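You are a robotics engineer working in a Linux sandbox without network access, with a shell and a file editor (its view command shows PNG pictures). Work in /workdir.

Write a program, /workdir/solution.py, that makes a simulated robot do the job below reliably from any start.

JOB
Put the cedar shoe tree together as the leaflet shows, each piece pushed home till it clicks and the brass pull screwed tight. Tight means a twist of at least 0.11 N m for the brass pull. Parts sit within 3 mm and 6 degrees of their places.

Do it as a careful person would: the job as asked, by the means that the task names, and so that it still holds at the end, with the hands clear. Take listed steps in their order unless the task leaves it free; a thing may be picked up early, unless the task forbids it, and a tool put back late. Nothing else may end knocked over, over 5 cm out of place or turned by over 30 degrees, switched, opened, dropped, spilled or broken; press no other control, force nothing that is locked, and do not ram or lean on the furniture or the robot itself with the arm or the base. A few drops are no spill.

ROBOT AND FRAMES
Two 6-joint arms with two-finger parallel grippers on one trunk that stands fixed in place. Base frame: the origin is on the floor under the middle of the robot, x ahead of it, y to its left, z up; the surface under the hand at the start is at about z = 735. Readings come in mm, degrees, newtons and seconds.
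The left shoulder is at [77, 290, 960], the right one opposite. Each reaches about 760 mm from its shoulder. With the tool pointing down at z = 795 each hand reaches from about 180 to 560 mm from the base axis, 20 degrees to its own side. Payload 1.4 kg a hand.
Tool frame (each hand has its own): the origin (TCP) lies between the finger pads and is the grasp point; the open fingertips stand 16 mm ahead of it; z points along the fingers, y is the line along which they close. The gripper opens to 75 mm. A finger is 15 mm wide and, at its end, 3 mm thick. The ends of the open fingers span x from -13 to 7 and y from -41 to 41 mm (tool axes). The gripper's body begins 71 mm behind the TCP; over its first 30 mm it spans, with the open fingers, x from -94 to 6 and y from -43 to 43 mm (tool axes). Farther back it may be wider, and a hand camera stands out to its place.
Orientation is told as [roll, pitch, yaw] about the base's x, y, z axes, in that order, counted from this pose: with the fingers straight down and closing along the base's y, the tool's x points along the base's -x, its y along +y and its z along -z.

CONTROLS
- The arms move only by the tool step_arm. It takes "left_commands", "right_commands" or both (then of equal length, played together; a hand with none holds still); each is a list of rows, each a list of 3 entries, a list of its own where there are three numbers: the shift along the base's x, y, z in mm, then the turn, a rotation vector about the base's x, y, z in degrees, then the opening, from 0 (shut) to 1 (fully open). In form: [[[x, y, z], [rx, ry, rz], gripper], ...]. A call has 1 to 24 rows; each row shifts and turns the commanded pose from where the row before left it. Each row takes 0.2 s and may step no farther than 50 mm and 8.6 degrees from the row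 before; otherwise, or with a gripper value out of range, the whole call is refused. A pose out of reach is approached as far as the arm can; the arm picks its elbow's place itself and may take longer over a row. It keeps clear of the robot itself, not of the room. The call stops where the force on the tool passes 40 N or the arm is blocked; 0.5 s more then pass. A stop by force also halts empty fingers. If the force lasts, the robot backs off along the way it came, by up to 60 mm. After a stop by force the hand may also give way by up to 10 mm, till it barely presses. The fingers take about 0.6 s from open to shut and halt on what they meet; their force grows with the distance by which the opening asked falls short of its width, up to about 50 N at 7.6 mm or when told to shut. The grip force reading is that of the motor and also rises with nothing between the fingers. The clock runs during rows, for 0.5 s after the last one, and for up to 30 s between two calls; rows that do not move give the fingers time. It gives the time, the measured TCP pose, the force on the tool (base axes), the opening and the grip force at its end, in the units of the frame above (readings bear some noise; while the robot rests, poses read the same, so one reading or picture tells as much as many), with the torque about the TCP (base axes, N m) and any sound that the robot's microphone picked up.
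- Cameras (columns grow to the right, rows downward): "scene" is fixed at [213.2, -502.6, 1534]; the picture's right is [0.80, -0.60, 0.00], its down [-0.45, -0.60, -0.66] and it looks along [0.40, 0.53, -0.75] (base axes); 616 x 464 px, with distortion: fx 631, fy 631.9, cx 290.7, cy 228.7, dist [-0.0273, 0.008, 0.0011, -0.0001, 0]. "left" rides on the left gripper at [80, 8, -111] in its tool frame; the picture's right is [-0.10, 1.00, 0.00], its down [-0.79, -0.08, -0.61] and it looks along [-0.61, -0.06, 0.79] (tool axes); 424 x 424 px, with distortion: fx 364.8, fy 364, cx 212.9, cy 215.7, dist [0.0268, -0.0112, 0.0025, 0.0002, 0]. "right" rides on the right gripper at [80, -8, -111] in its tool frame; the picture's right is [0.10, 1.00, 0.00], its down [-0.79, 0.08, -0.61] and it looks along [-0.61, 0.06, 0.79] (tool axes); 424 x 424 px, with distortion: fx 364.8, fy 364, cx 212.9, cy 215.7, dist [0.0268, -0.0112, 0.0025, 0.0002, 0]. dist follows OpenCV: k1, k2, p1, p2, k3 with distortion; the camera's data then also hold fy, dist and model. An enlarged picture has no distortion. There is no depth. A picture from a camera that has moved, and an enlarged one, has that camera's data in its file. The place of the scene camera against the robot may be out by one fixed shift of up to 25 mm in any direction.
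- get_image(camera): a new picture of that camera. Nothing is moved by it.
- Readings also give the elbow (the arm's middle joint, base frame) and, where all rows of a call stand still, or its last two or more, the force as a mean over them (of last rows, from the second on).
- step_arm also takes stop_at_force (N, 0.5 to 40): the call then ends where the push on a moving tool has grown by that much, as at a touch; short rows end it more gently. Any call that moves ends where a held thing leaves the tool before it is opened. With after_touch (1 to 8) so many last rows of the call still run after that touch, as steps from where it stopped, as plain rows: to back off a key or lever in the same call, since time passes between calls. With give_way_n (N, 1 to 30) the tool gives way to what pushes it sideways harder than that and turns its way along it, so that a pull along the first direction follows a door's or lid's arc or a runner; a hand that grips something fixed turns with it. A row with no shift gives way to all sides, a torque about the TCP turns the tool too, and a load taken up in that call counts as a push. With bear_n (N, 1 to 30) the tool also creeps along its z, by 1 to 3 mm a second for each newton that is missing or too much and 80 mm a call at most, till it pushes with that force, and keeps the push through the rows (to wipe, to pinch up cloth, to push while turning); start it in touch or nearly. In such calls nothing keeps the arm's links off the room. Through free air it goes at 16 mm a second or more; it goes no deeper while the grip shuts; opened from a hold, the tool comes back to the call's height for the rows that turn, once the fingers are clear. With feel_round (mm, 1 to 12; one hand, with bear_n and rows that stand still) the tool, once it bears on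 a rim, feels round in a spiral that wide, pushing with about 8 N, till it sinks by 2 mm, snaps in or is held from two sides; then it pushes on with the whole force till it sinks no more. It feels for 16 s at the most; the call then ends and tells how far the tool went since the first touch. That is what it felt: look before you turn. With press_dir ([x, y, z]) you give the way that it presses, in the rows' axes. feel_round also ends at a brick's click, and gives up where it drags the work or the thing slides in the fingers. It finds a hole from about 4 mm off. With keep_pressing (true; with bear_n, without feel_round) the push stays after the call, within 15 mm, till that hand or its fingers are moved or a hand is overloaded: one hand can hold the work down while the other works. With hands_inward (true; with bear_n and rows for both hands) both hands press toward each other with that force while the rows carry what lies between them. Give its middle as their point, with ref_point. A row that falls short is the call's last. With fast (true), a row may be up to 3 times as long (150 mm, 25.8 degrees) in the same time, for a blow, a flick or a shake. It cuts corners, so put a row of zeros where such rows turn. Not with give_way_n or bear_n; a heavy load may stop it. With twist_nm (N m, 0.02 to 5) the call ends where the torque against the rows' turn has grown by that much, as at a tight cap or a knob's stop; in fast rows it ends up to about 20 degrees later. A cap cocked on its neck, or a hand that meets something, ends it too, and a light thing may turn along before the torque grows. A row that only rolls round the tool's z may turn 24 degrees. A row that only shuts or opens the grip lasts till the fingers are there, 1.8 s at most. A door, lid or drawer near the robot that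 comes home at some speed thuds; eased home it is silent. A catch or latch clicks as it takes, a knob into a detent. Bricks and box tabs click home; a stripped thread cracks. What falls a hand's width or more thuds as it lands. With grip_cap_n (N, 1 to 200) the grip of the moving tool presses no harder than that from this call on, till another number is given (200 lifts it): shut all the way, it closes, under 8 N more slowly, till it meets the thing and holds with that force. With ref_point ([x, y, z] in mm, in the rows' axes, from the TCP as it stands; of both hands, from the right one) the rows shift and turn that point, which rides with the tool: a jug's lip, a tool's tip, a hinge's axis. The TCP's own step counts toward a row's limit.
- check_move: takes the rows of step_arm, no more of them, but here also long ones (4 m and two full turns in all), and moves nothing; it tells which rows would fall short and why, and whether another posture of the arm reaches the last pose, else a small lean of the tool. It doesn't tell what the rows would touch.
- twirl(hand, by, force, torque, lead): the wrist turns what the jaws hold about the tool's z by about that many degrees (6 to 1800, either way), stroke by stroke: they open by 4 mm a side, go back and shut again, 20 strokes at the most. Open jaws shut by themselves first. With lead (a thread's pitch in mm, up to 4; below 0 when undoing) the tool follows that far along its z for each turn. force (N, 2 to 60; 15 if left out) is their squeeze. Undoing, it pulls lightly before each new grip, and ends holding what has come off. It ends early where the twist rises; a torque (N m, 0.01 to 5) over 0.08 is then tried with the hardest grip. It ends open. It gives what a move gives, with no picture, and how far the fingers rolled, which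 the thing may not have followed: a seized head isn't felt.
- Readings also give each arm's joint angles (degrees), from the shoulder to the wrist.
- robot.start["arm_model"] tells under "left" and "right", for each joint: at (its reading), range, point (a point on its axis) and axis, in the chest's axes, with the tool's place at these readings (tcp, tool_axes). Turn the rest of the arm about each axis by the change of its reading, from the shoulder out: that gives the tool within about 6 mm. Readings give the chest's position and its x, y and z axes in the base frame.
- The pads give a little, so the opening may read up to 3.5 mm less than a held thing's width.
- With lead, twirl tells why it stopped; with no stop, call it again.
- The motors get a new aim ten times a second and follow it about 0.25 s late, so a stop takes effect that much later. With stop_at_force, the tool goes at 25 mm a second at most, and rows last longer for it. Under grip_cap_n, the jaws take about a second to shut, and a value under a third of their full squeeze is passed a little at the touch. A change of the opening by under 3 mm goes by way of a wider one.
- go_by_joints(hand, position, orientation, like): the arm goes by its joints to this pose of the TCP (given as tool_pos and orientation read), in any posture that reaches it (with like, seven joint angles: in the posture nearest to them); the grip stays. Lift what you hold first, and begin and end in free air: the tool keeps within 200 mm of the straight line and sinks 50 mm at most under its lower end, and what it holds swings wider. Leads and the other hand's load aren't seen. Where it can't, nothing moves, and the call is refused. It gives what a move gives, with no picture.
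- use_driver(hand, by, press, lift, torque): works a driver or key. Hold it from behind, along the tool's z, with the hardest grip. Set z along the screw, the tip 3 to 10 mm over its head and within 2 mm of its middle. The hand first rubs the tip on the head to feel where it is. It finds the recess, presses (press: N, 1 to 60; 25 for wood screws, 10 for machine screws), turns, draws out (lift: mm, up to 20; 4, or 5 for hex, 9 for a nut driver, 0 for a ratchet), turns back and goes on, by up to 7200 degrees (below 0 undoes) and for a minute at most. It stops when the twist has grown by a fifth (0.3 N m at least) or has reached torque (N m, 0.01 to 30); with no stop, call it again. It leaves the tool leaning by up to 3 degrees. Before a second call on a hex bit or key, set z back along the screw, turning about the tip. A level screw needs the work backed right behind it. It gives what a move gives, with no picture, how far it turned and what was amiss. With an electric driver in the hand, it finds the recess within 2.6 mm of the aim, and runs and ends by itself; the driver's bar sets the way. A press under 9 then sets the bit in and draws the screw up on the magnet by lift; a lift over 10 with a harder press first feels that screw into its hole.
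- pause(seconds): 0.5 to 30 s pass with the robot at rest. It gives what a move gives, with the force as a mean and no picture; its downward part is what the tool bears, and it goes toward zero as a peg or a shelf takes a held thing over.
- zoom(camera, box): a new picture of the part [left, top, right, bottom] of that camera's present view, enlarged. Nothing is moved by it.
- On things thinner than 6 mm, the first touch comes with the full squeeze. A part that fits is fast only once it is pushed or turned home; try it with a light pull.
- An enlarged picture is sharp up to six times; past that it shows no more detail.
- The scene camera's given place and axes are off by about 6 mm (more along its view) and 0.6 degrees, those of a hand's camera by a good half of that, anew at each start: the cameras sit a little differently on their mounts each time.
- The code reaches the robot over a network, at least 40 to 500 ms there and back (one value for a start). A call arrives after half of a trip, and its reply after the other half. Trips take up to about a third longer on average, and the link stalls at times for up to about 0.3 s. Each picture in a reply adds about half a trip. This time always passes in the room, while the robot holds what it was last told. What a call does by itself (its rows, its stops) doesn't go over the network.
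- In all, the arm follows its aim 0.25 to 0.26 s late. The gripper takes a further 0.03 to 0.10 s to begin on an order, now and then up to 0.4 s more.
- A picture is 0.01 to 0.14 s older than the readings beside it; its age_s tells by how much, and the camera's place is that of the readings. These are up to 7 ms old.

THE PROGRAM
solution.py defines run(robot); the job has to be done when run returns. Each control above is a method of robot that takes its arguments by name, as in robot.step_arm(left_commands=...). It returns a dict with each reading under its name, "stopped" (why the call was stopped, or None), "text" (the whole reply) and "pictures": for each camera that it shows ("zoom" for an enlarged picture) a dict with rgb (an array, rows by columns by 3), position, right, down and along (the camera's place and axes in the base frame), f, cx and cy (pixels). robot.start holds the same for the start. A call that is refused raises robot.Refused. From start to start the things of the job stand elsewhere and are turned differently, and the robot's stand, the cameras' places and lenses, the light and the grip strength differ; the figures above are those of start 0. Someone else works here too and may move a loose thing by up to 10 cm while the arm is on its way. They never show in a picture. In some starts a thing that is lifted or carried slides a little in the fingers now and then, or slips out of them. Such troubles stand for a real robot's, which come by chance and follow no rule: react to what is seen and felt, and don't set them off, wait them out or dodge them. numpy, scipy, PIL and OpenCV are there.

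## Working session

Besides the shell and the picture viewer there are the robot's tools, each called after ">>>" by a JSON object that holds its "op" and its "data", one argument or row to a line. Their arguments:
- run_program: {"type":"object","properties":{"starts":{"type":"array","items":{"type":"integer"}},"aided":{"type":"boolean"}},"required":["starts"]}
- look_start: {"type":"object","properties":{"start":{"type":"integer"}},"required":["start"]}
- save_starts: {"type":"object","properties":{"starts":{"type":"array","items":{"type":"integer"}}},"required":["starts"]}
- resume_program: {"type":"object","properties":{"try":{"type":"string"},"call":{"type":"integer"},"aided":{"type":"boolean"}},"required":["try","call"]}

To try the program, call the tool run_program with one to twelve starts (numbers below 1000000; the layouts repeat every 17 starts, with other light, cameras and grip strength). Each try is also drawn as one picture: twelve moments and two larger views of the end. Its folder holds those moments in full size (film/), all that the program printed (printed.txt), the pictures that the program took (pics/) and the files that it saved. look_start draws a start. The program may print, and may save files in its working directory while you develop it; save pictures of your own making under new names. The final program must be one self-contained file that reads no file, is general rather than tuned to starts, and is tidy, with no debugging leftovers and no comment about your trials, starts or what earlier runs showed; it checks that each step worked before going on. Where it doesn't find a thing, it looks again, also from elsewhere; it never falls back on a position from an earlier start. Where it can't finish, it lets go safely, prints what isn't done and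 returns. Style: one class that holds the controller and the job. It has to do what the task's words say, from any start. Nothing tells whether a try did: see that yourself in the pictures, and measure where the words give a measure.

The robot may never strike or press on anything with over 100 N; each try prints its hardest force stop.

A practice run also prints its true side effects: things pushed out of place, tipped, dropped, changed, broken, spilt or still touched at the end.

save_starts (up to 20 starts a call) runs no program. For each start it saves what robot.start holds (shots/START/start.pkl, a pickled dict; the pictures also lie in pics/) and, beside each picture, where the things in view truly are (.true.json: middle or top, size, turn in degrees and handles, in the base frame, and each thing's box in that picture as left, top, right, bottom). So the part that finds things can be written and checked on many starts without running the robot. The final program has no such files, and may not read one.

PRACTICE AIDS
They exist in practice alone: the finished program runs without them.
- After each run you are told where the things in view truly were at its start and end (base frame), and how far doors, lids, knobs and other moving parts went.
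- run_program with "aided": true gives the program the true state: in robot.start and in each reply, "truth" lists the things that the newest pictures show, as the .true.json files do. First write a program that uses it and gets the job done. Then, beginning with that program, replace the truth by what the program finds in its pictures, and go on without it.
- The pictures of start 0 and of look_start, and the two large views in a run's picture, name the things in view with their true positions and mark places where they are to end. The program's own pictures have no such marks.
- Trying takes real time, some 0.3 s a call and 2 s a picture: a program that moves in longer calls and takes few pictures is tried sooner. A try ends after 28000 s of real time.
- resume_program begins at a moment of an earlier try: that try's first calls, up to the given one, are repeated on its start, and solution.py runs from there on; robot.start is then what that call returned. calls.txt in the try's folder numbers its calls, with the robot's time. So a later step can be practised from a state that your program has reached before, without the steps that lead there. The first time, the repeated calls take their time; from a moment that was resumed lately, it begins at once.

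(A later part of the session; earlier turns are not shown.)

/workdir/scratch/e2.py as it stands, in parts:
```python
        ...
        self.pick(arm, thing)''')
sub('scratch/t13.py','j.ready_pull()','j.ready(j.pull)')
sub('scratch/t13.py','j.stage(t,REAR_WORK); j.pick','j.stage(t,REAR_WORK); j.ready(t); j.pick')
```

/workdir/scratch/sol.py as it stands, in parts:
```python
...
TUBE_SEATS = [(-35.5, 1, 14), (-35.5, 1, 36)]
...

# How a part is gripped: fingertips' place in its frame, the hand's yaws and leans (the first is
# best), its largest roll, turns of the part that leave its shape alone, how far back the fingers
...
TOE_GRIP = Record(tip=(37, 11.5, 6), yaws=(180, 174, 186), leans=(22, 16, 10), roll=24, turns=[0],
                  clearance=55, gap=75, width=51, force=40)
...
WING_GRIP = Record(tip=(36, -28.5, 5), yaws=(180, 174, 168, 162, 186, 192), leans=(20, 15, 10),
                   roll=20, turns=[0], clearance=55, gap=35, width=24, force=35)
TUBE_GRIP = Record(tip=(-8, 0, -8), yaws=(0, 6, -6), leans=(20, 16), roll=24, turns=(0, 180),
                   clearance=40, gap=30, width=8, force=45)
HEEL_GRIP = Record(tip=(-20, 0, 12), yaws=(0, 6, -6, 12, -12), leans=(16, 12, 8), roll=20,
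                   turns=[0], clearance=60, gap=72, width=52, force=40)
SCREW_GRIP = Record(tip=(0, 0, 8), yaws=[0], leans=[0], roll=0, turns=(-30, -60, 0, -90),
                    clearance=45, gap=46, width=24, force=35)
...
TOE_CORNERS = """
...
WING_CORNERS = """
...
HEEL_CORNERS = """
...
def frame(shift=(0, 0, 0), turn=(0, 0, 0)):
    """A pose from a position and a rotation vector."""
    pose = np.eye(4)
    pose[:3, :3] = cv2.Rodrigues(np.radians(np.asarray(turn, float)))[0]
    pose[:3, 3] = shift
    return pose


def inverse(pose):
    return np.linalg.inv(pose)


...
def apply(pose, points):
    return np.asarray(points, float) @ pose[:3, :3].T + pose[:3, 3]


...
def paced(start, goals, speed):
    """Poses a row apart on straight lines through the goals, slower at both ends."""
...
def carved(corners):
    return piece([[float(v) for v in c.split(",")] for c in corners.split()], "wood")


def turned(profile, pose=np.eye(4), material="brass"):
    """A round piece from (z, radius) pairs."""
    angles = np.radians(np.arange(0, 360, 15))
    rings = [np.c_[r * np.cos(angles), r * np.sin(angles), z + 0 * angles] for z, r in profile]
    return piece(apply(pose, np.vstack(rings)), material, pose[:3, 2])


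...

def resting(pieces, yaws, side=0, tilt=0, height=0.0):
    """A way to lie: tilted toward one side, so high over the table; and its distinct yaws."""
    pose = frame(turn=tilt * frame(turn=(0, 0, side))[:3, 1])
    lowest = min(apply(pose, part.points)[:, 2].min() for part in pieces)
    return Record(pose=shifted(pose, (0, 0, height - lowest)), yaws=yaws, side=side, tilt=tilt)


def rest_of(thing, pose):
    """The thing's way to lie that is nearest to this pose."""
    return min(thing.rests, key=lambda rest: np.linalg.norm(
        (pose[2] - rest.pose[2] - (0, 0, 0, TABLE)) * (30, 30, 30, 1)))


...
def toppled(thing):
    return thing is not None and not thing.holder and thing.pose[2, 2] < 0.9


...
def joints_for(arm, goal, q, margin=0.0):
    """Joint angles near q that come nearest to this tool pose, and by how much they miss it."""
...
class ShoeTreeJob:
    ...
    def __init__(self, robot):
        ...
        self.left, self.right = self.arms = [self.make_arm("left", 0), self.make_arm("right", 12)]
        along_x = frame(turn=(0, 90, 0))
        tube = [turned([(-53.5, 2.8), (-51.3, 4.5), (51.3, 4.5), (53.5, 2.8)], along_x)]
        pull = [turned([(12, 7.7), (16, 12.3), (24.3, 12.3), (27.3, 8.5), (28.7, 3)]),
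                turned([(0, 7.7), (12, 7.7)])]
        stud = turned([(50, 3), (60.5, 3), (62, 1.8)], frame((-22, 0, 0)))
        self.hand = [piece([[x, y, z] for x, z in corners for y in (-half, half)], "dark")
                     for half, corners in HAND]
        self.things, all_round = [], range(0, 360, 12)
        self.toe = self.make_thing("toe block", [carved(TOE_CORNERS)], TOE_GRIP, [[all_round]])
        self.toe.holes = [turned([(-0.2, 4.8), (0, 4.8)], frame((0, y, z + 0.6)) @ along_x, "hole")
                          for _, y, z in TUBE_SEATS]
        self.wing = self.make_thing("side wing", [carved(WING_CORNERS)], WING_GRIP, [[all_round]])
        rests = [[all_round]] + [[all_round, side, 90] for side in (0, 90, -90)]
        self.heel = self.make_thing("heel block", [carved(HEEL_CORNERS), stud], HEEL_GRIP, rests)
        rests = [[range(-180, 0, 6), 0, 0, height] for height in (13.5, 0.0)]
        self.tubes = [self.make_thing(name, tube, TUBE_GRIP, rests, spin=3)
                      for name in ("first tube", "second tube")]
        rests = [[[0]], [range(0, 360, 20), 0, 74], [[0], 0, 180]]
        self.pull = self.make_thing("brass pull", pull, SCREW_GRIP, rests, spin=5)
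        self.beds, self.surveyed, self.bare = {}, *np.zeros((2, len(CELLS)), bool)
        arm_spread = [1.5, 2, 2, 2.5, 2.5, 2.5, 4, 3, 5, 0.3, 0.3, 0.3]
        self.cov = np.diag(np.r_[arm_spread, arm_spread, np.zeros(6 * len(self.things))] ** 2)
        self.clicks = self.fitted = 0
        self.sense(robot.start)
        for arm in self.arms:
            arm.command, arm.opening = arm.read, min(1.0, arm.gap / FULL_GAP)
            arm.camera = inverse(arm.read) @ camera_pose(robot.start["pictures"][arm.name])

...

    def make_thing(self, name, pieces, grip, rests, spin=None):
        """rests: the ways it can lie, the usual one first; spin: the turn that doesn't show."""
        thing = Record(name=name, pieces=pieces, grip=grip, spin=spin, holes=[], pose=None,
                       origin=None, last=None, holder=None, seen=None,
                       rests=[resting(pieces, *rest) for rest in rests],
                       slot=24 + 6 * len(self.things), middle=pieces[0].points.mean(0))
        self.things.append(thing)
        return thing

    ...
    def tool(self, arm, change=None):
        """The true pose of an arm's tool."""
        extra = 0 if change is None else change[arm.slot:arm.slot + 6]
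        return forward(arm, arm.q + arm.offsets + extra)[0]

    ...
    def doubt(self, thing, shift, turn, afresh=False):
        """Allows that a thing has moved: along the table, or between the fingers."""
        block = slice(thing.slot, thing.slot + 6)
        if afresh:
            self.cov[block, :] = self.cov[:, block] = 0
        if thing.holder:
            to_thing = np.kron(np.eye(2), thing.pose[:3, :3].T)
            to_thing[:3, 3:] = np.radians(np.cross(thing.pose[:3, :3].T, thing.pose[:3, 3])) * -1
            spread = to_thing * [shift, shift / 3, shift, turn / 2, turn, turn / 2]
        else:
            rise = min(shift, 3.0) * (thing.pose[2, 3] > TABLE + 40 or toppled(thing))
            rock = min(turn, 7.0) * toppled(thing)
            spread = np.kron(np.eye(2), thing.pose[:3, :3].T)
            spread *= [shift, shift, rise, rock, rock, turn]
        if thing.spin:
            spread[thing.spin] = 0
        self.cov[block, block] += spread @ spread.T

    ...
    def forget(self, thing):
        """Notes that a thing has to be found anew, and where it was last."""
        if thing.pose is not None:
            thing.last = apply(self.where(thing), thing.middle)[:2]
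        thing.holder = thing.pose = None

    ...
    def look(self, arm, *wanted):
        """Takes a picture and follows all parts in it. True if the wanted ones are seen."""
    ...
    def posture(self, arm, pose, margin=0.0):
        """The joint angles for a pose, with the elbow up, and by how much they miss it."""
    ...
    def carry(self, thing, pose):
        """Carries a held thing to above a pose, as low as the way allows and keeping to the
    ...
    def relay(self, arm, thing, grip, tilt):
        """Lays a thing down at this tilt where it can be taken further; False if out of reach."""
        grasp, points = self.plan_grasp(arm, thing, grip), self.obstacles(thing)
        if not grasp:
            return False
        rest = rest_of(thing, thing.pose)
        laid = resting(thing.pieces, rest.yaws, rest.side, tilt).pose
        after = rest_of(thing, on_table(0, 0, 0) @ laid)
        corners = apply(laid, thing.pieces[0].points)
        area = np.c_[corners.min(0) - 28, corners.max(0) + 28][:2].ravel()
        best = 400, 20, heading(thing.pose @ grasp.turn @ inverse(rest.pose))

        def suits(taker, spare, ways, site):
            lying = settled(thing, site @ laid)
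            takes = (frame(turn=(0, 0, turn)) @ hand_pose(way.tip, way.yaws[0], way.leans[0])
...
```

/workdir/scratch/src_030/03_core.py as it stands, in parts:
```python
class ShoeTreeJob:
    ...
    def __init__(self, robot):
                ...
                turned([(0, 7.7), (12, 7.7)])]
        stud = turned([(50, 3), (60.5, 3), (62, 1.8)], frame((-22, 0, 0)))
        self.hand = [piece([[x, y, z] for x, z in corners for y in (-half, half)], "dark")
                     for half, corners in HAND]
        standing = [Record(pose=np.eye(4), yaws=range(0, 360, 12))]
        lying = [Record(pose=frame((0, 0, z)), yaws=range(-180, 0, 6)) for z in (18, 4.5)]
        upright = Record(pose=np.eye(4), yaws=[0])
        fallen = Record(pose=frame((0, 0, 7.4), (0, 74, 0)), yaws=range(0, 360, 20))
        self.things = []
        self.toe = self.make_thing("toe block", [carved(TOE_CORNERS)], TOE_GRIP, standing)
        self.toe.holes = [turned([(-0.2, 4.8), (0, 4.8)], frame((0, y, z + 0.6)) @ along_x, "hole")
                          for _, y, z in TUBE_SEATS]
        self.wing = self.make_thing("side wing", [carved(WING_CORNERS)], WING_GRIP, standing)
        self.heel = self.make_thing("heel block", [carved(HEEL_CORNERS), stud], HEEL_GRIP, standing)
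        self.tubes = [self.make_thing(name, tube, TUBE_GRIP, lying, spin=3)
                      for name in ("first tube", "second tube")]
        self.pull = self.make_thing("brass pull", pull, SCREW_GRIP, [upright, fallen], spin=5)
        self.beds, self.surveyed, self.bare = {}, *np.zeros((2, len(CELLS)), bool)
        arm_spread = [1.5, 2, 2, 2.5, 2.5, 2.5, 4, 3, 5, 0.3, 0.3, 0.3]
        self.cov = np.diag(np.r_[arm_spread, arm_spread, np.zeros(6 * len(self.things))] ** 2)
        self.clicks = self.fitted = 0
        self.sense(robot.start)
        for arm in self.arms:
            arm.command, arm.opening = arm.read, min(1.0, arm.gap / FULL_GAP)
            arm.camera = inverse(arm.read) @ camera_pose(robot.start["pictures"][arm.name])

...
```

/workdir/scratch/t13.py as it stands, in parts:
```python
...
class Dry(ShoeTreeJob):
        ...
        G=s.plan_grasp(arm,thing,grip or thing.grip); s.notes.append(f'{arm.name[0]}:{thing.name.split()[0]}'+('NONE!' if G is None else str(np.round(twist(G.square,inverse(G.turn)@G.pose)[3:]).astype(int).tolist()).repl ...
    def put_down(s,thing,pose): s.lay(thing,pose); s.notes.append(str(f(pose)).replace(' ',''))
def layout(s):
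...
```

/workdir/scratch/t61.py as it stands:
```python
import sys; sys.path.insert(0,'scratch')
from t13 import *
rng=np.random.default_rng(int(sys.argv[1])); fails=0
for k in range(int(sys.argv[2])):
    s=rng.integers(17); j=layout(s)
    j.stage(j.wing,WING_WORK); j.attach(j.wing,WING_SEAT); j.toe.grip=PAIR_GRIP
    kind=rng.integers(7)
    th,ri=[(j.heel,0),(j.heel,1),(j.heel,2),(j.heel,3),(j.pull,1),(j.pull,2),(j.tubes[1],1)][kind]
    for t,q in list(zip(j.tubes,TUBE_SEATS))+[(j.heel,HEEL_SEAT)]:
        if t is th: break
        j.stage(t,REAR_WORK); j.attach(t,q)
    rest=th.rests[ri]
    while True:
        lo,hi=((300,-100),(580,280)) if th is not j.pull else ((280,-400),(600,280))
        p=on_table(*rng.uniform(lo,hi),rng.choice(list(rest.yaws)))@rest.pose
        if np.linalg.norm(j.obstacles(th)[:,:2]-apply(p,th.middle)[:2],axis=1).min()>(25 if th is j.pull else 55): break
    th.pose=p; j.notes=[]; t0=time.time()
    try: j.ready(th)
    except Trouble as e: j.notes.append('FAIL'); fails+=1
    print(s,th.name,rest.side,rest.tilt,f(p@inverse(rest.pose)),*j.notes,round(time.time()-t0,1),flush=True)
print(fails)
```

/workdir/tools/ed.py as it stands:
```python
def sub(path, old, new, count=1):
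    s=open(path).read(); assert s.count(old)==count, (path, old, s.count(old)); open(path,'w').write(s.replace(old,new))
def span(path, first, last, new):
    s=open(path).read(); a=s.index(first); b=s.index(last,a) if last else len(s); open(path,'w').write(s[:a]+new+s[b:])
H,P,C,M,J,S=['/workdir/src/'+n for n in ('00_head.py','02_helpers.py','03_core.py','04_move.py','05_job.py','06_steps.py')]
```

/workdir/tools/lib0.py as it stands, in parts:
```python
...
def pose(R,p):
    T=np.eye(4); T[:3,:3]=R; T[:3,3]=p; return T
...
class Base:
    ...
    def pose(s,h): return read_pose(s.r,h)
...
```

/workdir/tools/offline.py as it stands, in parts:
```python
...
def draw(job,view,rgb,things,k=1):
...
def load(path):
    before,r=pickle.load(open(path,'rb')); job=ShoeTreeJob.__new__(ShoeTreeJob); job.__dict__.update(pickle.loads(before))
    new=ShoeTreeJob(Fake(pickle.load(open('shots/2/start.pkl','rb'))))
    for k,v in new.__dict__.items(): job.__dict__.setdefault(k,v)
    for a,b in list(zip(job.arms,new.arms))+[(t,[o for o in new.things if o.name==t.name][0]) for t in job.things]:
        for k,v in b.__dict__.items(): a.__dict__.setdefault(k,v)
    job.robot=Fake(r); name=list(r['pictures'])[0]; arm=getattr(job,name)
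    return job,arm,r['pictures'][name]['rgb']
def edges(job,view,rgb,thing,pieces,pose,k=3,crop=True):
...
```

```bash
cd /workdir; python - <<'E'
import sys; sys.path.insert(0,'tools')
from ed import *
sub('scratch/t13.py','''    def put_down(s,thing,pose): s.lay''','''        s.G=G,arm
    def put_down(s,thing,pose):
        G,arm=s.G; start=thing.pose@G.turn; thing.holder,thing.pose=arm,inverse(G.square); arm.q=s.posture(arm,start@G.square)[0]; worst=[0]
        def move(arm,*goals,**k):
            q=arm.q
            for p in paced(s.tool(arm),goals,30): q,m=joints_for(arm,p,q); worst.append(m)
        s.move=move; s.see=lambda *a:None; s.carry(thing,pose)
        if max(worst)>3: s.notes.append(f'MISS{max(worst):.0f}')
        s.lay''')
E
timeout 560 python scratch/t61.py 1 70 > scratch/o1.txt & timeout 560 python scratch/t13.py | grep MISS; timeout 500 python scratch/t61.py 2 60 > scratch/o2.txt;  wait; grep -h "MISS\|FAIL" scratch/o1.txt scratch/o2.txt | cut -c1-170
```

```text
3 r:toe[4,0,-1] MISS3 (304,-100,-90) r:side l:first l:second l:heel r:brass (400,-60,40) l:brass -120..50 0.7
7 r:toe[7,0,-3] MISS6 (312,-100,-90) r:side[3,0,12] l:first l:second l:heel[-1,0,-6] r:brass (400,120,20) l:brass -120..50 0.9
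8 r:toe[4,0,-1] MISS7 (328,-80,-90) r:side[4,0,11] l:first[-19,0,7] l:second[-11,0,4] l:heel[-8,0,2] r:brass (432,0,20) l:brass -120..50 1.5
11 r:toe[7,0,-3] MISS7 (328,-80,-90) r:side l:first[-4,0,1] l:second l:heel r:brass (400,80,20) l:brass -120..50 0.9
8 heel block 90 90 (418, 124, -48) r:heel MISS16 (400,-240,-168) r:heel (408,0,-108) 3.4
14 heel block -90 90 (317, 213, -72) FAIL 0.0
3 brass pull 0 180 (357, -225, 0) l:brass MISS41 (280,160,-100) l:brass (424,-20,20) 5.0
9 heel block 90 90 (572, 137, -72) FAIL 7.7
0 brass pull 0 74 (531, 222, -80) FAIL 9.2
0 heel block -90 90 (314, 214, -72) FAIL 0.0
1 heel block 90 90 (503, -28, -144) FAIL 9.3
6 heel block 90 90 (549, 194, 180) FAIL 9.2
16 heel block 90 90 (558, 78, -156) FAIL 10.0
6 heel block 90 90 (464, 138, 132) r:heel MISS4 (400,-20,-138) 0.5
6 heel block -90 90 (505, -77, 96) r:heel (416,-240,-174) l:heel MISS3 (320,0,-54) 11.8
```

```bash
cd /workdir; python - <<'E'
import sys; sys.path.insert(0,'tools')
from ed import *
sub('tools/offline.py','''        for k,v in b.__dict__.items(): a.__dict__.setdefault(k,v)
''','''        for k,v in b.__dict__.items(): a.__dict__.setdefault(k,v)
        if hasattr(b,'rests'): a.rests=b.rests
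''')
E
cat > scratch/t62.py <<'E'
import sys; sys.path.insert(0,'tools')
from offline import *
name=sys.argv[1]; ims=[]
for p in sys.argv[2:]:
    job,arm,rgb=load(f'runs/{p}.pkl'); th=getattr(job,name); job.forget(th)
    if th.last is None: th.last=np.zeros(2)
    log=[]; of=job.fit
    def fit(view,thing,*a):
        f=of(view,thing,*a)
        if thing is th and f.quality>0.5: r=rest_of(th,th.pose); log.append((r.side,r.tilt,round(float(f.quality),2),round(f.strain),round(f.shown,2)))
        return f
    job.fit=fit; op=job.picture; V=[]
    job.picture=lambda a:(V.append(op(a)),V[-1])[1]
    t0=time.time(); job.look(arm,th)
    print(p,th.seen,None if th.pose is None else (apply(th.pose,th.middle),th.pose[2,:3].round(2).tolist()),round(time.time()-t0,1),sorted(log,key=lambda e:-e[2])[:6])
    ims.append(draw(job,V[0],rgb,job.things))
while len(ims)%4: ims.append(ims[0]*0)
cv2.imwrite('scratch/a.png',np.vstack([np.hstack(ims[i:i+4]) for i in range(0,len(ims),4)]))
E
python scratch/t62.py pull 030_start52/v{254,257,259,264,268,270,273,282,285,288,294,296,309,311,313,315,368,370,372}; python scratch/t62.py heel 029_start35/v{233,236,238,243,247,249,252,256,258,260} 2>&1 | cut -c1-260; ls runs/029_start35/v2[3-6]*
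```

```text
030_start52/v254 True (array([423. ,   9.9, 741.9]), [-0.01, -0.0, -1.0]) 0.5 [(0, 180, 1.0, 0, np.float64(1.0)), (0, 74, 0.98, 2, np.float64(1.0)), (0, 74, 0.63, 1, np.float64(1.0)), (0, 74, 0.63, 1, np.float64(1.0)), (0, 74, 0.5, 1, np.float64(1.0))]
030_start52/v257 True (array([417.1,   8.4, 741.8]), [-0.01, 0.01, -1.0]) 0.4 [(0, 180, 1.0, 0, np.float64(1.0)), (0, 74, 0.96, 4, np.float64(1.0)), (0, 74, 0.62, 1, np.float64(1.0)), (0, 74, 0.58, 1, np.float64(0.98))]
030_start52/v259 True (array([423. ,   9.8, 741.9]), [-0.01, -0.01, -1.0]) 0.6 [(0, 180, 1.0, 0, np.float64(1.0)), (0, 74, 0.95, 2, np.float64(1.0)), (0, 74, 0.64, 0, np.float64(1.0)), (0, 74, 0.61, 0, np.float64(1.0))]
030_start52/v264 True (array([420.5,   8.6, 741.8]), [-0.01, 0.02, -1.0]) 0.5 [(0, 180, 1.0, 0, np.float64(1.0)), (0, 74, 0.94, 3, np.float64(1.0)), (0, 74, 0.93, 0, np.float64(0.53)), (0, 74, 0.55, 1, np.float64(1.0))]
030_start52/v268 True (array([422.9,  11.6, 741.9]), [-0.01, -0.01, -1.0]) 0.5 [(0, 180, 1.0, 0, np.float64(1.0)), (0, 74, 0.94, 3, np.float64(1.0)), (0, 74, 0.83, 9, np.float64(1.0)), (0, 74, 0.74, 7, np.float64(1.0)), (0, 0, 0.67, 3, np.float64(1.0)), (0, 180, 0.67, 6, np.float64(1.0))]
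030_start52/v270 True (array([421.6,   9. , 742.1]), [-0.01, 0.02, -1.0]) 0.6 [(0, 74, 1.0, 2, np.float64(1.0)), (0, 180, 1.0, 0, np.float64(1.0)), (0, 74, 0.63, 0, np.float64(1.0)), (0, 74, 0.58, 1, np.float64(1.0))]
030_start52/v273 True (array([422.3,  10.6, 742. ]), [-0.01, -0.01, -1.0]) 0.5 [(0, 180, 1.0, 0, np.float64(1.0)), (0, 74, 0.94, 2, np.float64(1.0)), (0, 74, 0.67, 1, np.float64(1.0)), (0, 74, 0.65, 0, np.float64(1.0)), (0, 0, 0.51, 0, np.float64(1.0))]
030_start52/v282 True (array([418.1,  14.2, 741.4]), [-0.02, -0.01, -1.0]) 0.5 [(0, 180, 0.97, 1, np.float64(1.0)), (0, 74, 0.93, 1, np.float64(1.0)), (0, 74, 0.58, 1, np.float64(1.0)), (0, 74, 0.57, 1, np.float64(1.0)), (0, 0, 0.52, 0, np.float64(1.0))]
030_start52/v285 False None 0.1 []
030_start52/v288 True (array([418. ,  13.5, 741.3]), [-0.02, -0.02, -1.0]) 0.5 [(0, 74, 1.0, 1, np.float64(1.0)), (0, 180, 1.0, 1, np.float64(1.0)), (0, 74, 0.58, 1, np.float64(1.0)), (0, 74, 0.57, 1, np.float64(1.0))]
030_start52/v294 True (array([416.8,  15.5, 742.2]), [-0.01, -0.02, -1.0]) 0.4 [(0, 180, 1.0, 0, np.float64(1.0)), (0, 74, 0.74, 1, np.float64(1.0))]
030_start52/v296 True (array([418.1,  12. , 741.3]), [-0.01, -0.03, -1.0]) 0.4 [(0, 180, 1.0, 0, np.float64(1.0)), (0, 74, 0.62, 2, np.float64(1.0))]
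030_start52/v309 True (array([ 389.5, -129.2,  741.1]), [-0.02, -0.03, -1.0]) 0.4 [(0, 180, 1.0, 0, np.float64(1.0)), (0, 74, 0.83, 6, np.float64(1.0))]
030_start52/v311 False None 0.1 []
030_start52/v313 True (array([ 392.9, -130.8,  741.9]), [-0.04, 0.01, -1.0]) 0.5 [(0, 180, 1.0, 0, np.float64(1.0)), (0, 74, 0.95, 4, np.float64(1.0)), (0, 74, 0.54, 0, np.float64(1.0)), (0, 0, 0.53, 0, np.float64(1.0))]
030_start52/v315 True (array([ 393.3, -133.6,  741.8]), [-0.02, 0.01, -1.0]) 0.4 [(0, 180, 1.0, 0, np.float64(1.0)), (0, 74, 0.9, 2, np.float64(1.0)), (0, 0, 0.59, 0, np.float64(1.0))]
030_start52/v368 True (array([ 384.5, -133.1,  742.2]), [-0.01, 0.02, -1.0]) 0.4 [(0, 180, 1.0, 0, np.float64(1.0)), (0, 74, 0.88, 2, np.float64(1.0)), (0, 74, 0.55, 0, np.float64(1.0)), (0, 74, 0.54, 1, np.float64(1.0)), (0, 74, 0.53, 0, np.float64(1.0)), (0, 0, 0.52, 0, np.float64(1.0))]
030_start52/v370 True (array([ 393.4, -130.5,  742.9]), [-0.01, 0.03, -1.0]) 0.5 [(0, 180, 1.0, 0, np.float64(1.0)), (0, 74, 0.75, 3, np.float64(1.0)), (0, 74, 0.55, 1, np.float64(1.0))]
030_start52/v372 True (array([ 387.8, -132.8,  741.9]), [-0.01, 0.02, -1.0]) 0.5 [(0, 180, 1.0, 0, np.float64(1.0)), (0, 74, 0.7, 2, np.float64(1.0))]
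029_start35/v233 True (array([511.8, 138.9, 756.6]), [0.1, -0.99, -0.06]) 0.7 [(90, 90, 0.9, 2, np.float64(1.0)), (0, 90, 0.78, 5, np.float64(1.0)), (-90, 90, 0.73, 3, np.float64(1.0)), (90, 90, 0.58, 1, np.float64(0.99)), (-90, 90, 0.57, 5, np.float64(0.97)),
029_start35/v236 True (array([503.7, 132.7, 751.6]), [0.19, -0.97, -0.12]) 1.2 [(90, 90, 0.81, 11, np.float64(0.62)), (-90, 90, 0.64, 5, np.float64(0.59)), (90, 90, 0.63, 3, np.float64(0.55)), (0, 90, 0.52, 1, np.float64(0.65))]
029_start35/v238 True (array([509.6, 139. , 760.2]), [0.01, -1.0, -0.02]) 1.2 [(90, 90, 0.82, 1, np.float64(0.87)), (-90, 90, 0.82, 2, np.float64(0.89)), (0, 90, 0.68, 5, np.float64(0.88)), (90, 90, 0.6, 1, np.float64(0.87)), (-90, 90, 0.55, 2, np.float64(0.89
029_start35/v243 True (array([513.1, 136. , 751.8]), [0.21, -0.97, -0.08]) 1.4 [(90, 90, 1.0, 10, np.float64(0.93)), (-90, 90, 0.71, 5, np.float64(0.95)), (-90, 90, 0.6, 3, np.float64(0.94))]
029_start35/v247 True (array([513. , 139.8, 756.8]), [0.08, -0.99, -0.06]) 1.2 [(90, 90, 0.92, 2, np.float64(1.0)), (0, 90, 0.82, 6, np.float64(0.99)), (-90, 90, 0.79, 3, np.float64(1.0)), (90, 90, 0.58, 1, np.float64(0.98)), (-90, 90, 0.54, 2, np.float64(0.96
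029_start35/v249 True (array([516.1, 142.2, 753. ]), [0.21, -0.98, -0.06]) 0.9 [(90, 90, 1.0, 6, np.float64(0.95)), (-90, 90, 0.69, 4, np.float64(0.97)), (-90, 90, 0.68, 4, np.float64(0.97)), (90, 90, 0.57, 2, np.float64(0.95)), (0, 90, 0.52, 2, np.float64(0.9
029_start35/v252 True (array([500.6, 140.6, 770.7]), [-0.17, -0.98, 0.04]) 0.9 [(90, 90, 0.77, 5, np.float64(0.82)), (0, 90, 0.75, 6, np.float64(0.8)), (90, 90, 0.71, 4, np.float64(0.72)), (-90, 90, 0.69, 5, np.float64(0.81)), (90, 90, 0.58, 1, np.float64(0.76
Traceback (most recent call last):
  File "/workdir/scratch/t62.py", line 5, in <module>
    job,arm,rgb=load(f'runs/{p}.pkl'); th=getattr(job,name); job.forget(th)
                ~~~~^^^^^^^^^^^^^^^^^
  File "/workdir/tools/offline.py", line 35, in load
    before,r=pickle.load(open(path,'rb')); job=ShoeTreeJob.__new__(ShoeTreeJob); job.__dict__.update(pickle.loads(before))
                         ~~~~^^^^^^^^^^^
FileNotFoundError: [Errno 2] No such file or directory: 'runs/029_start35/v256.pkl'
runs/029_start35/v233.pkl
runs/029_start35/v236.pkl
runs/029_start35/v238.pkl
runs/029_start35/v241.pkl
runs/029_start35/v243.pkl
runs/029_start35/v245.pkl
runs/029_start35/v247.pkl
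runs/029_start35/v249.pkl
runs/029_start35/v252.pkl
runs/029_start35/v255.pkl
runs/029_start35/v257.pkl
runs/029_start35/v259.pkl
runs/029_start35/v261.pkl
runs/029_start35/v264.pkl
runs/029_start35/v267.pkl
```

```bash
cd /workdir; python - <<'E'
import sys; sys.path.insert(0,'tools')
from ed import *
span(P,'def resting(','    lowest = min','''def resting(pieces, yaws=range(0, 360, 12), side=0, tilt=0, rock=0, height=0.0):
    """A way to lie: tilted toward one side, rolled on along that side, so high over the table.
    The yaws are those at which it looks different."""
    pose = frame(turn=tilt * frame(turn=(0, 0, side))[:3, 1]) @ frame(turn=(0, 0, -rock))
''')
span(C,'        self.things, all_round','        self.beds, self.surveyed','''        self.things = []
        self.toe = self.make_thing("toe block", [carved(TOE_CORNERS)], TOE_GRIP)
        self.toe.holes = [turned([(-0.2, 4.8), (0, 4.8)], frame((0, y, z + 0.6)) @ along_x, "hole")
                          for _, y, z in TUBE_SEATS]
        self.wing = self.make_thing("side wing", [carved(WING_CORNERS)], WING_GRIP)
        self.heel = self.make_thing("heel block", [carved(HEEL_CORNERS), stud], HEEL_GRIP,
                                    HEEL_RESTS)
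        self.tubes = [self.make_thing(name, tube, TUBE_GRIP, TUBE_RESTS, spin=3)
                      for name in ("first tube", "second tube")]
        self.pull = self.make_thing("brass pull", pull, SCREW_GRIP, PULL_RESTS, spin=5)
''')
sub(C,'''grip, rests, spin=None):
        """rests: the ways it can lie, the usual one first; spin: the turn that doesn't show."""''','''grip, rests=({},), spin=None):
        """spin: the one of its six coordinates that its outline does not show."""''')
sub(C,'resting(pieces, *rest)','resting(pieces, **rest)')
sub(C,'rock = min(turn, 7.0) * toppled(thing)','rock = min(turn, 5.0) * toppled(thing)')
sub(H,'''# How a part is gripped:''','''# The ways in which a part can lie, the usual one first.
TUBE_RESTS = [dict(yaws=range(-180, 0, 6), height=height) for height in (13.5, 0.0)]
HEEL_RESTS = [{}, dict(tilt=90), dict(side=90, tilt=94, rock=12), dict(side=-90, tilt=94, rock=-12)]
PULL_RESTS = [dict(yaws=[0]), dict(yaws=range(0, 360, 20), tilt=74), dict(yaws=[0], tilt=180)]

# How a part is gripped:''')
sub(J,'resting(thing.pieces, rest.yaws, rest.side, tilt).pose','resting(thing.pieces, side=rest.side, tilt=tilt).pose')
sub('scratch/t62.py','round(f.shown,2)','round(float(f.shown),2)')
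E
python scratch/t62.py heel 029_start35/v{233,236,238,243,247,249,252,255,257,259,261,264} 2>&1 | cut -c1-260
```

```text
029_start35/v233 True (array([511.6, 138.6, 756.5]), [0.22, -0.97, -0.08]) 0.9 [(90, 94, 0.99, 2, 1.0), (0, 90, 0.74, 5, 0.99), (-90, 94, 0.68, 6, 1.0), (90, 94, 0.59, 3, 0.99), (-90, 94, 0.53, 4, 0.96)]
029_start35/v236 True (array([508.3, 135.5, 757.4]), [0.2, -0.97, -0.11]) 1.1 [(90, 94, 1.0, 4, 0.62), (-90, 94, 0.75, 2, 0.55), (90, 94, 0.73, 3, 0.64), (90, 94, 0.64, 5, 0.57), (-90, 94, 0.55, 2, 0.62), (-90, 94, 0.54, 4, 0.66)]
029_start35/v238 True (array([512.2, 138. , 756.6]), [0.22, -0.97, -0.07]) 1.1 [(90, 94, 0.93, 2, 0.88), (0, 90, 0.76, 4, 0.89), (90, 94, 0.61, 3, 0.85), (-90, 94, 0.61, 3, 0.85), (-90, 94, 0.6, 3, 0.89), (-90, 94, 0.5, 1, 0.89)]
029_start35/v243 True (array([515.1, 135.9, 757.5]), [0.22, -0.97, -0.08]) 1.3 [(90, 94, 0.99, 8, 0.93), (90, 94, 0.99, 10, 0.93), (-90, 94, 0.76, 5, 0.94), (-90, 94, 0.52, 2, 0.94)]
029_start35/v247 True (array([515.8, 139.3, 757.6]), [0.22, -0.98, -0.02]) 1.0 [(90, 94, 0.93, 3, 1.0), (0, 90, 0.79, 7, 0.99), (-90, 94, 0.74, 5, 0.99), (-90, 94, 0.55, 2, 0.98), (90, 94, 0.55, 1, 0.98)]
029_start35/v249 True (array([512.6, 138.3, 757.3]), [0.21, -0.98, -0.07]) 0.7 [(90, 94, 1.0, 2, 0.95), (-90, 94, 0.69, 1, 0.97), (-90, 94, 0.59, 3, 0.95), (90, 94, 0.52, 6, 0.96), (90, 94, 0.51, 3, 0.94), (0, 90, 0.51, 4, 0.95)]
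029_start35/v252 True (array([511.9, 138.6, 757.3]), [0.21, -0.97, -0.08]) 0.6 [(90, 94, 0.92, 2, 0.8), (-90, 94, 0.74, 11, 0.8), (0, 90, 0.72, 7, 0.81), (90, 94, 0.55, 10, 0.73), (0, 90, 0.52, 1, 0.72)]
029_start35/v255 False None 0.1 []
029_start35/v257 True (array([524.9, 135.3, 772.8]), [-0.99, 0.1, -0.07]) 0.7 [(90, 94, 0.92, 2, 0.6), (0, 90, 0.79, 5, 0.6), (-90, 94, 0.77, 4, 0.5), (90, 94, 0.71, 4, 0.52), (-90, 94, 0.64, 6, 0.6)]
029_start35/v259 False None 0.1 []
029_start35/v261 False None 0.2 []
029_start35/v264 False None 0.1 []
```

View /workdir/scratch/a.png

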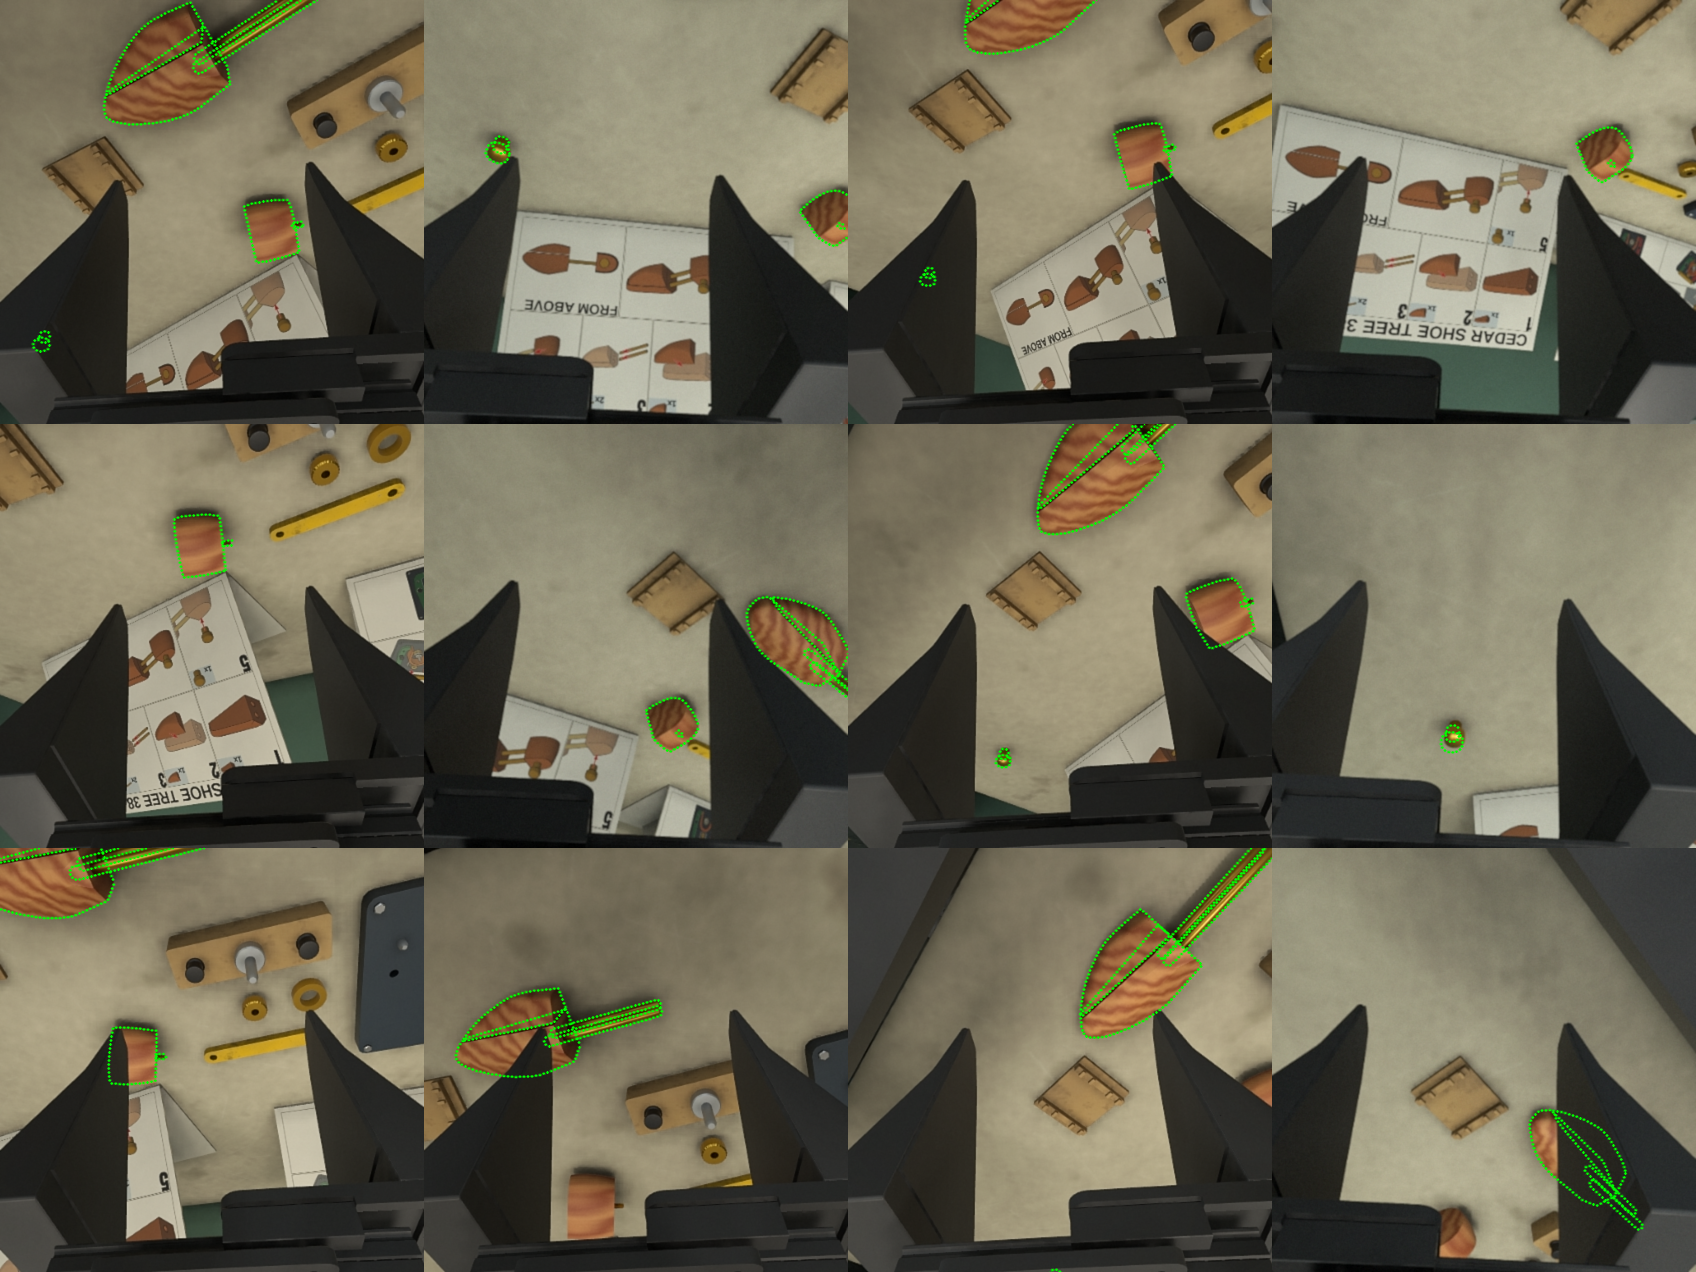

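```bash
cd /workdir; python - <<'E'
import pickle,glob,json,numpy as np
seen={}
for f in sorted(glob.glob('runs/02[5-9]*/log.pkl')+glob.glob('runs/03*/log.pkl')):
    s=int(f.split('start')[1].split('/')[0])%17
    if s in seen: continue
    T={}
    for e in pickle.load(open(f,'rb')):
        for t in e[2].get('truth') or []: T.setdefault(t['name'],t)
    if 'shoe tree leaflet' in T: seen[s]=T
for s in sorted(seen):
    T=seen[s]; t=T['shoe tree leaflet']; print(s,t, T['cedar toe block']['centre'], T['brass pull']['centre'], T['cedar heel block']['centre'])
for n,t in seen[1].items(): print(t)
E
```

```text
0 {'name': 'shoe tree leaflet', 'centre': [751.0, -101.0, 868.0], 'size': [420.0, 193.0, 265.0], 'yaw': -86.0, 'tilt': 0, 'foot_top_z': [735.0, 1000.0]} [549.0, -99.0, 761.0] [377.0, -89.0, 749.0] [561.0, 118.0, 760.0]
1 {'name': 'shoe tree leaflet', 'centre': [743.0, -60.0, 868.0], 'size': [420.0, 193.0, 265.0], 'yaw': -79.0, 'tilt': 0, 'foot_top_z': [735.0, 1000.0]} [549.0, -149.0, 761.0] [566.0, -312.0, 749.0] [467.0, 130.0, 760.0]
2 {'name': 'shoe tree leaflet', 'centre': [690.0, -186.0, 868.0], 'size': [420.0, 193.0, 265.0], 'yaw': -91.0, 'tilt': 0, 'foot_top_z': [735.0, 1000.0]} [549.0, -249.0, 761.0] [443.0, -459.0, 749.0] [518.0, 44.0, 760.0]
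3 {'name': 'shoe tree leaflet', 'centre': [711.0, -20.0, 868.0], 'size': [420.0, 193.0, 265.0], 'yaw': -89.0, 'tilt': 0, 'foot_top_z': [735.0, 1000.0]} [549.0, -49.0, 761.0] [392.0, -120.0, 749.0] [521.0, 112.0, 760.0]
4 {'name': 'shoe tree leaflet', 'centre': [797.0, -157.0, 868.0], 'size': [420.0, 193.0, 265.0], 'yaw': -90.0, 'tilt': 0, 'foot_top_z': [735.0, 1000.0]} [549.0, -99.0, 761.0] [631.0, -109.0, 749.0] [444.0, 153.0, 760.0]
5 {'name': 'shoe tree leaflet', 'centre': [799.0, -171.0, 868.0], 'size': [420.0, 193.0, 265.0], 'yaw': -94.0, 'tilt': 0, 'foot_top_z': [735.0, 1000.0]} [549.0, -149.0, 761.0] [450.0, -330.0, 749.0] [516.0, 119.0, 760.0]
6 {'name': 'shoe tree leaflet', 'centre': [738.0, -13.0, 868.0], 'size': [420.0, 193.0, 265.0], 'yaw': -91.0, 'tilt': 0, 'foot_top_z': [735.0, 1000.0]} [499.0, -49.0, 761.0] [580.0, 14.0, 749.0] [517.0, 211.0, 760.0]
7 {'name': 'shoe tree leaflet', 'centre': [835.0, -140.0, 868.0], 'size': [420.0, 193.0, 265.0], 'yaw': -86.0, 'tilt': 0, 'foot_top_z': [735.0, 1000.0]} [599.0, -149.0, 761.0] [532.0, -291.0, 749.0] [488.0, 148.0, 760.0]
8 {'name': 'shoe tree leaflet', 'centre': [821.0, -90.0, 868.0], 'size': [420.0, 193.0, 265.0], 'yaw': -102.0, 'tilt': 0, 'foot_top_z': [735.0, 1000.0]} [599.0, -249.0, 761.0] [515.0, -396.0, 749.0] [538.0, 35.0, 760.0]
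9 {'name': 'shoe tree leaflet', 'centre': [725.0, -84.0, 868.0], 'size': [420.0, 193.0, 265.0], 'yaw': -72.0, 'tilt': 0, 'foot_top_z': [735.0, 1000.0]} [499.0, -99.0, 761.0] [333.0, -120.0, 749.0] [443.0, 183.0, 760.0]
10 {'name': 'shoe tree leaflet', 'centre': [775.0, -165.0, 868.0], 'size': [420.0, 193.0, 265.0], 'yaw': -86.0, 'tilt': 0, 'foot_top_z': [735.0, 1000.0]} [549.0, -149.0, 761.0] [561.0, -300.0, 749.0] [493.0, 116.0, 760.0]
11 {'name': 'shoe tree leaflet', 'centre': [802.0, -204.0, 868.0], 'size': [420.0, 193.0, 265.0], 'yaw': -100.0, 'tilt': 0, 'foot_top_z': [735.0, 1000.0]} [599.0, -199.0, 761.0] [595.0, -86.0, 749.0] [494.0, 106.0, 760.0]
12 {'name': 'shoe tree leaflet', 'centre': [775.0, -10.0, 868.0], 'size': [420.0, 193.0, 265.0], 'yaw': -79.0, 'tilt': 0, 'foot_top_z': [735.0, 1000.0]} [549.0, -149.0, 761.0] [393.0, -201.0, 749.0] [558.0, 143.0, 760.0]
13 {'name': 'shoe tree leaflet', 'centre': [735.0, -117.0, 868.0], 'size': [420.0, 193.0, 265.0], 'yaw': -93.0, 'tilt': 0, 'foot_top_z': [735.0, 1000.0]} [549.0, -199.0, 761.0] [445.0, -105.0, 749.0] [480.0, 98.0, 760.0]
14 {'name': 'shoe tree leaflet', 'centre': [776.0, -68.0, 868.0], 'size': [420.0, 193.0, 265.0], 'yaw': -78.0, 'tilt': 0, 'foot_top_z': [735.0, 1000.0]} [549.0, -99.0, 761.0] [514.0, 4.0, 749.0] [531.0, 190.0, 760.0]
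15 {'name': 'shoe tree leaflet', 'centre': [806.0, -113.0, 868.0], 'size': [420.0, 193.0, 265.0], 'yaw': -87.0, 'tilt': 0, 'foot_top_z': [735.0, 1000.0]} [549.0, -149.0, 761.0] [581.0, -57.0, 749.0] [575.0, 136.0, 760.0]
16 {'name': 'shoe tree leaflet', 'centre': [760.0, -5.0, 868.0], 'size': [420.0, 193.0, 265.0], 'yaw': -104.0, 'tilt': 0, 'foot_top_z': [735.0, 1000.0]} [549.0, -149.0, 761.0] [666.0, -281.0, 749.0] [494.0, 70.0, 760.0]
{'name': 'cedar toe block', 'centre': [549.0, -149.0, 761.0], 'size': [52.0, 53.0, 118.0], 'yaw': -168.0, 'tilt': 90, 'foot_top_z': [735.0, 787.0]}
{'name': 'cedar side wing', 'centre': [458.0, -49.0, 759.0], 'size': [49.0, 104.0, 25.0], 'yaw': -23.0, 'tilt': 90, 'foot_top_z': [735.0, 784.0]}
{'name': 'brass tube', 'centre': [347.0, -9.0, 753.0], 'size': [9.0, 9.0, 107.0], 'yaw': 175.0, 'tilt': 90, 'foot_top_z': [748.0, 758.0]}
{'name': 'cedar heel block', 'centre': [467.0, 130.0, 760.0], 'size': [50.0, 53.0, 59.0], 'yaw': -11.0, 'tilt': 90, 'foot_top_z': [735.0, 785.0]}
{'name': 'brass pull', 'centre': [566.0, -312.0, 749.0], 'size': [25.0, 25.0, 29.0], 'yaw': -77.0, 'tilt': 0, 'foot_top_z': [735.0, 764.0]}
{'name': 'last pin', 'centre': [430.0, 280.0, 773.0], 'size': [28.0, 28.0, 68.0], 'yaw': 180.0, 'tilt': 0, 'foot_top_z': [739.0, 807.0]}
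{'name': 'pivot pin', 'centre': [430.0, 332.0, 759.0], 'size': [18.0, 18.0, 40.0], 'yaw': 180.0, 'tilt': 0, 'foot_top_z': [739.0, 779.0]}
{'name': 'pin block', 'centre': [430.0, 280.0, 749.0], 'size': [150.0, 44.0, 28.0], 'yaw': -90.0, 'tilt': 0, 'foot_top_z': [735.0, 763.0]}
{'name': 'height ring', 'centre': [505.0, 335.0, 741.0], 'size': [36.0, 36.0, 12.0], 'yaw': 180.0, 'tilt': 0, 'foot_top_z': [735.0, 747.0]}
{'name': 'tie bar', 'centre': [567.0, 275.0, 740.0], 'size': [148.0, 20.0, 10.0], 'yaw': -88.0, 'tilt': 0, 'foot_top_z': [735.0, 745.0]}
{'name': 'tube rest', 'centre': [367.0, -11.0, 744.0], 'size': [85.0, 70.0, 18.0], 'yaw': -95.0, 'tilt': 0, 'foot_top_z': [735.0, 753.0]}
{'name': 'knurled nut', 'centre': [505.0, 275.0, 744.0], 'size': [28.0, 28.0, 18.0], 'yaw': 180.0, 'tilt': 0, 'foot_top_z': [735.0, 753.0]}
{'name': 'shoe tree leaflet', 'centre': [743.0, -60.0, 868.0], 'size': [420.0, 193.0, 265.0], 'yaw': -79.0, 'tilt': 0, 'foot_top_z': [735.0, 1000.0]}
{'name': 'clamp arm', 'centre': [498.0, 646.0, 748.0], 'size': [41.0, 161.0, 27.0], 'yaw': -93.0, 'tilt': 0, 'foot_top_z': [735.0, 762.0]}
```

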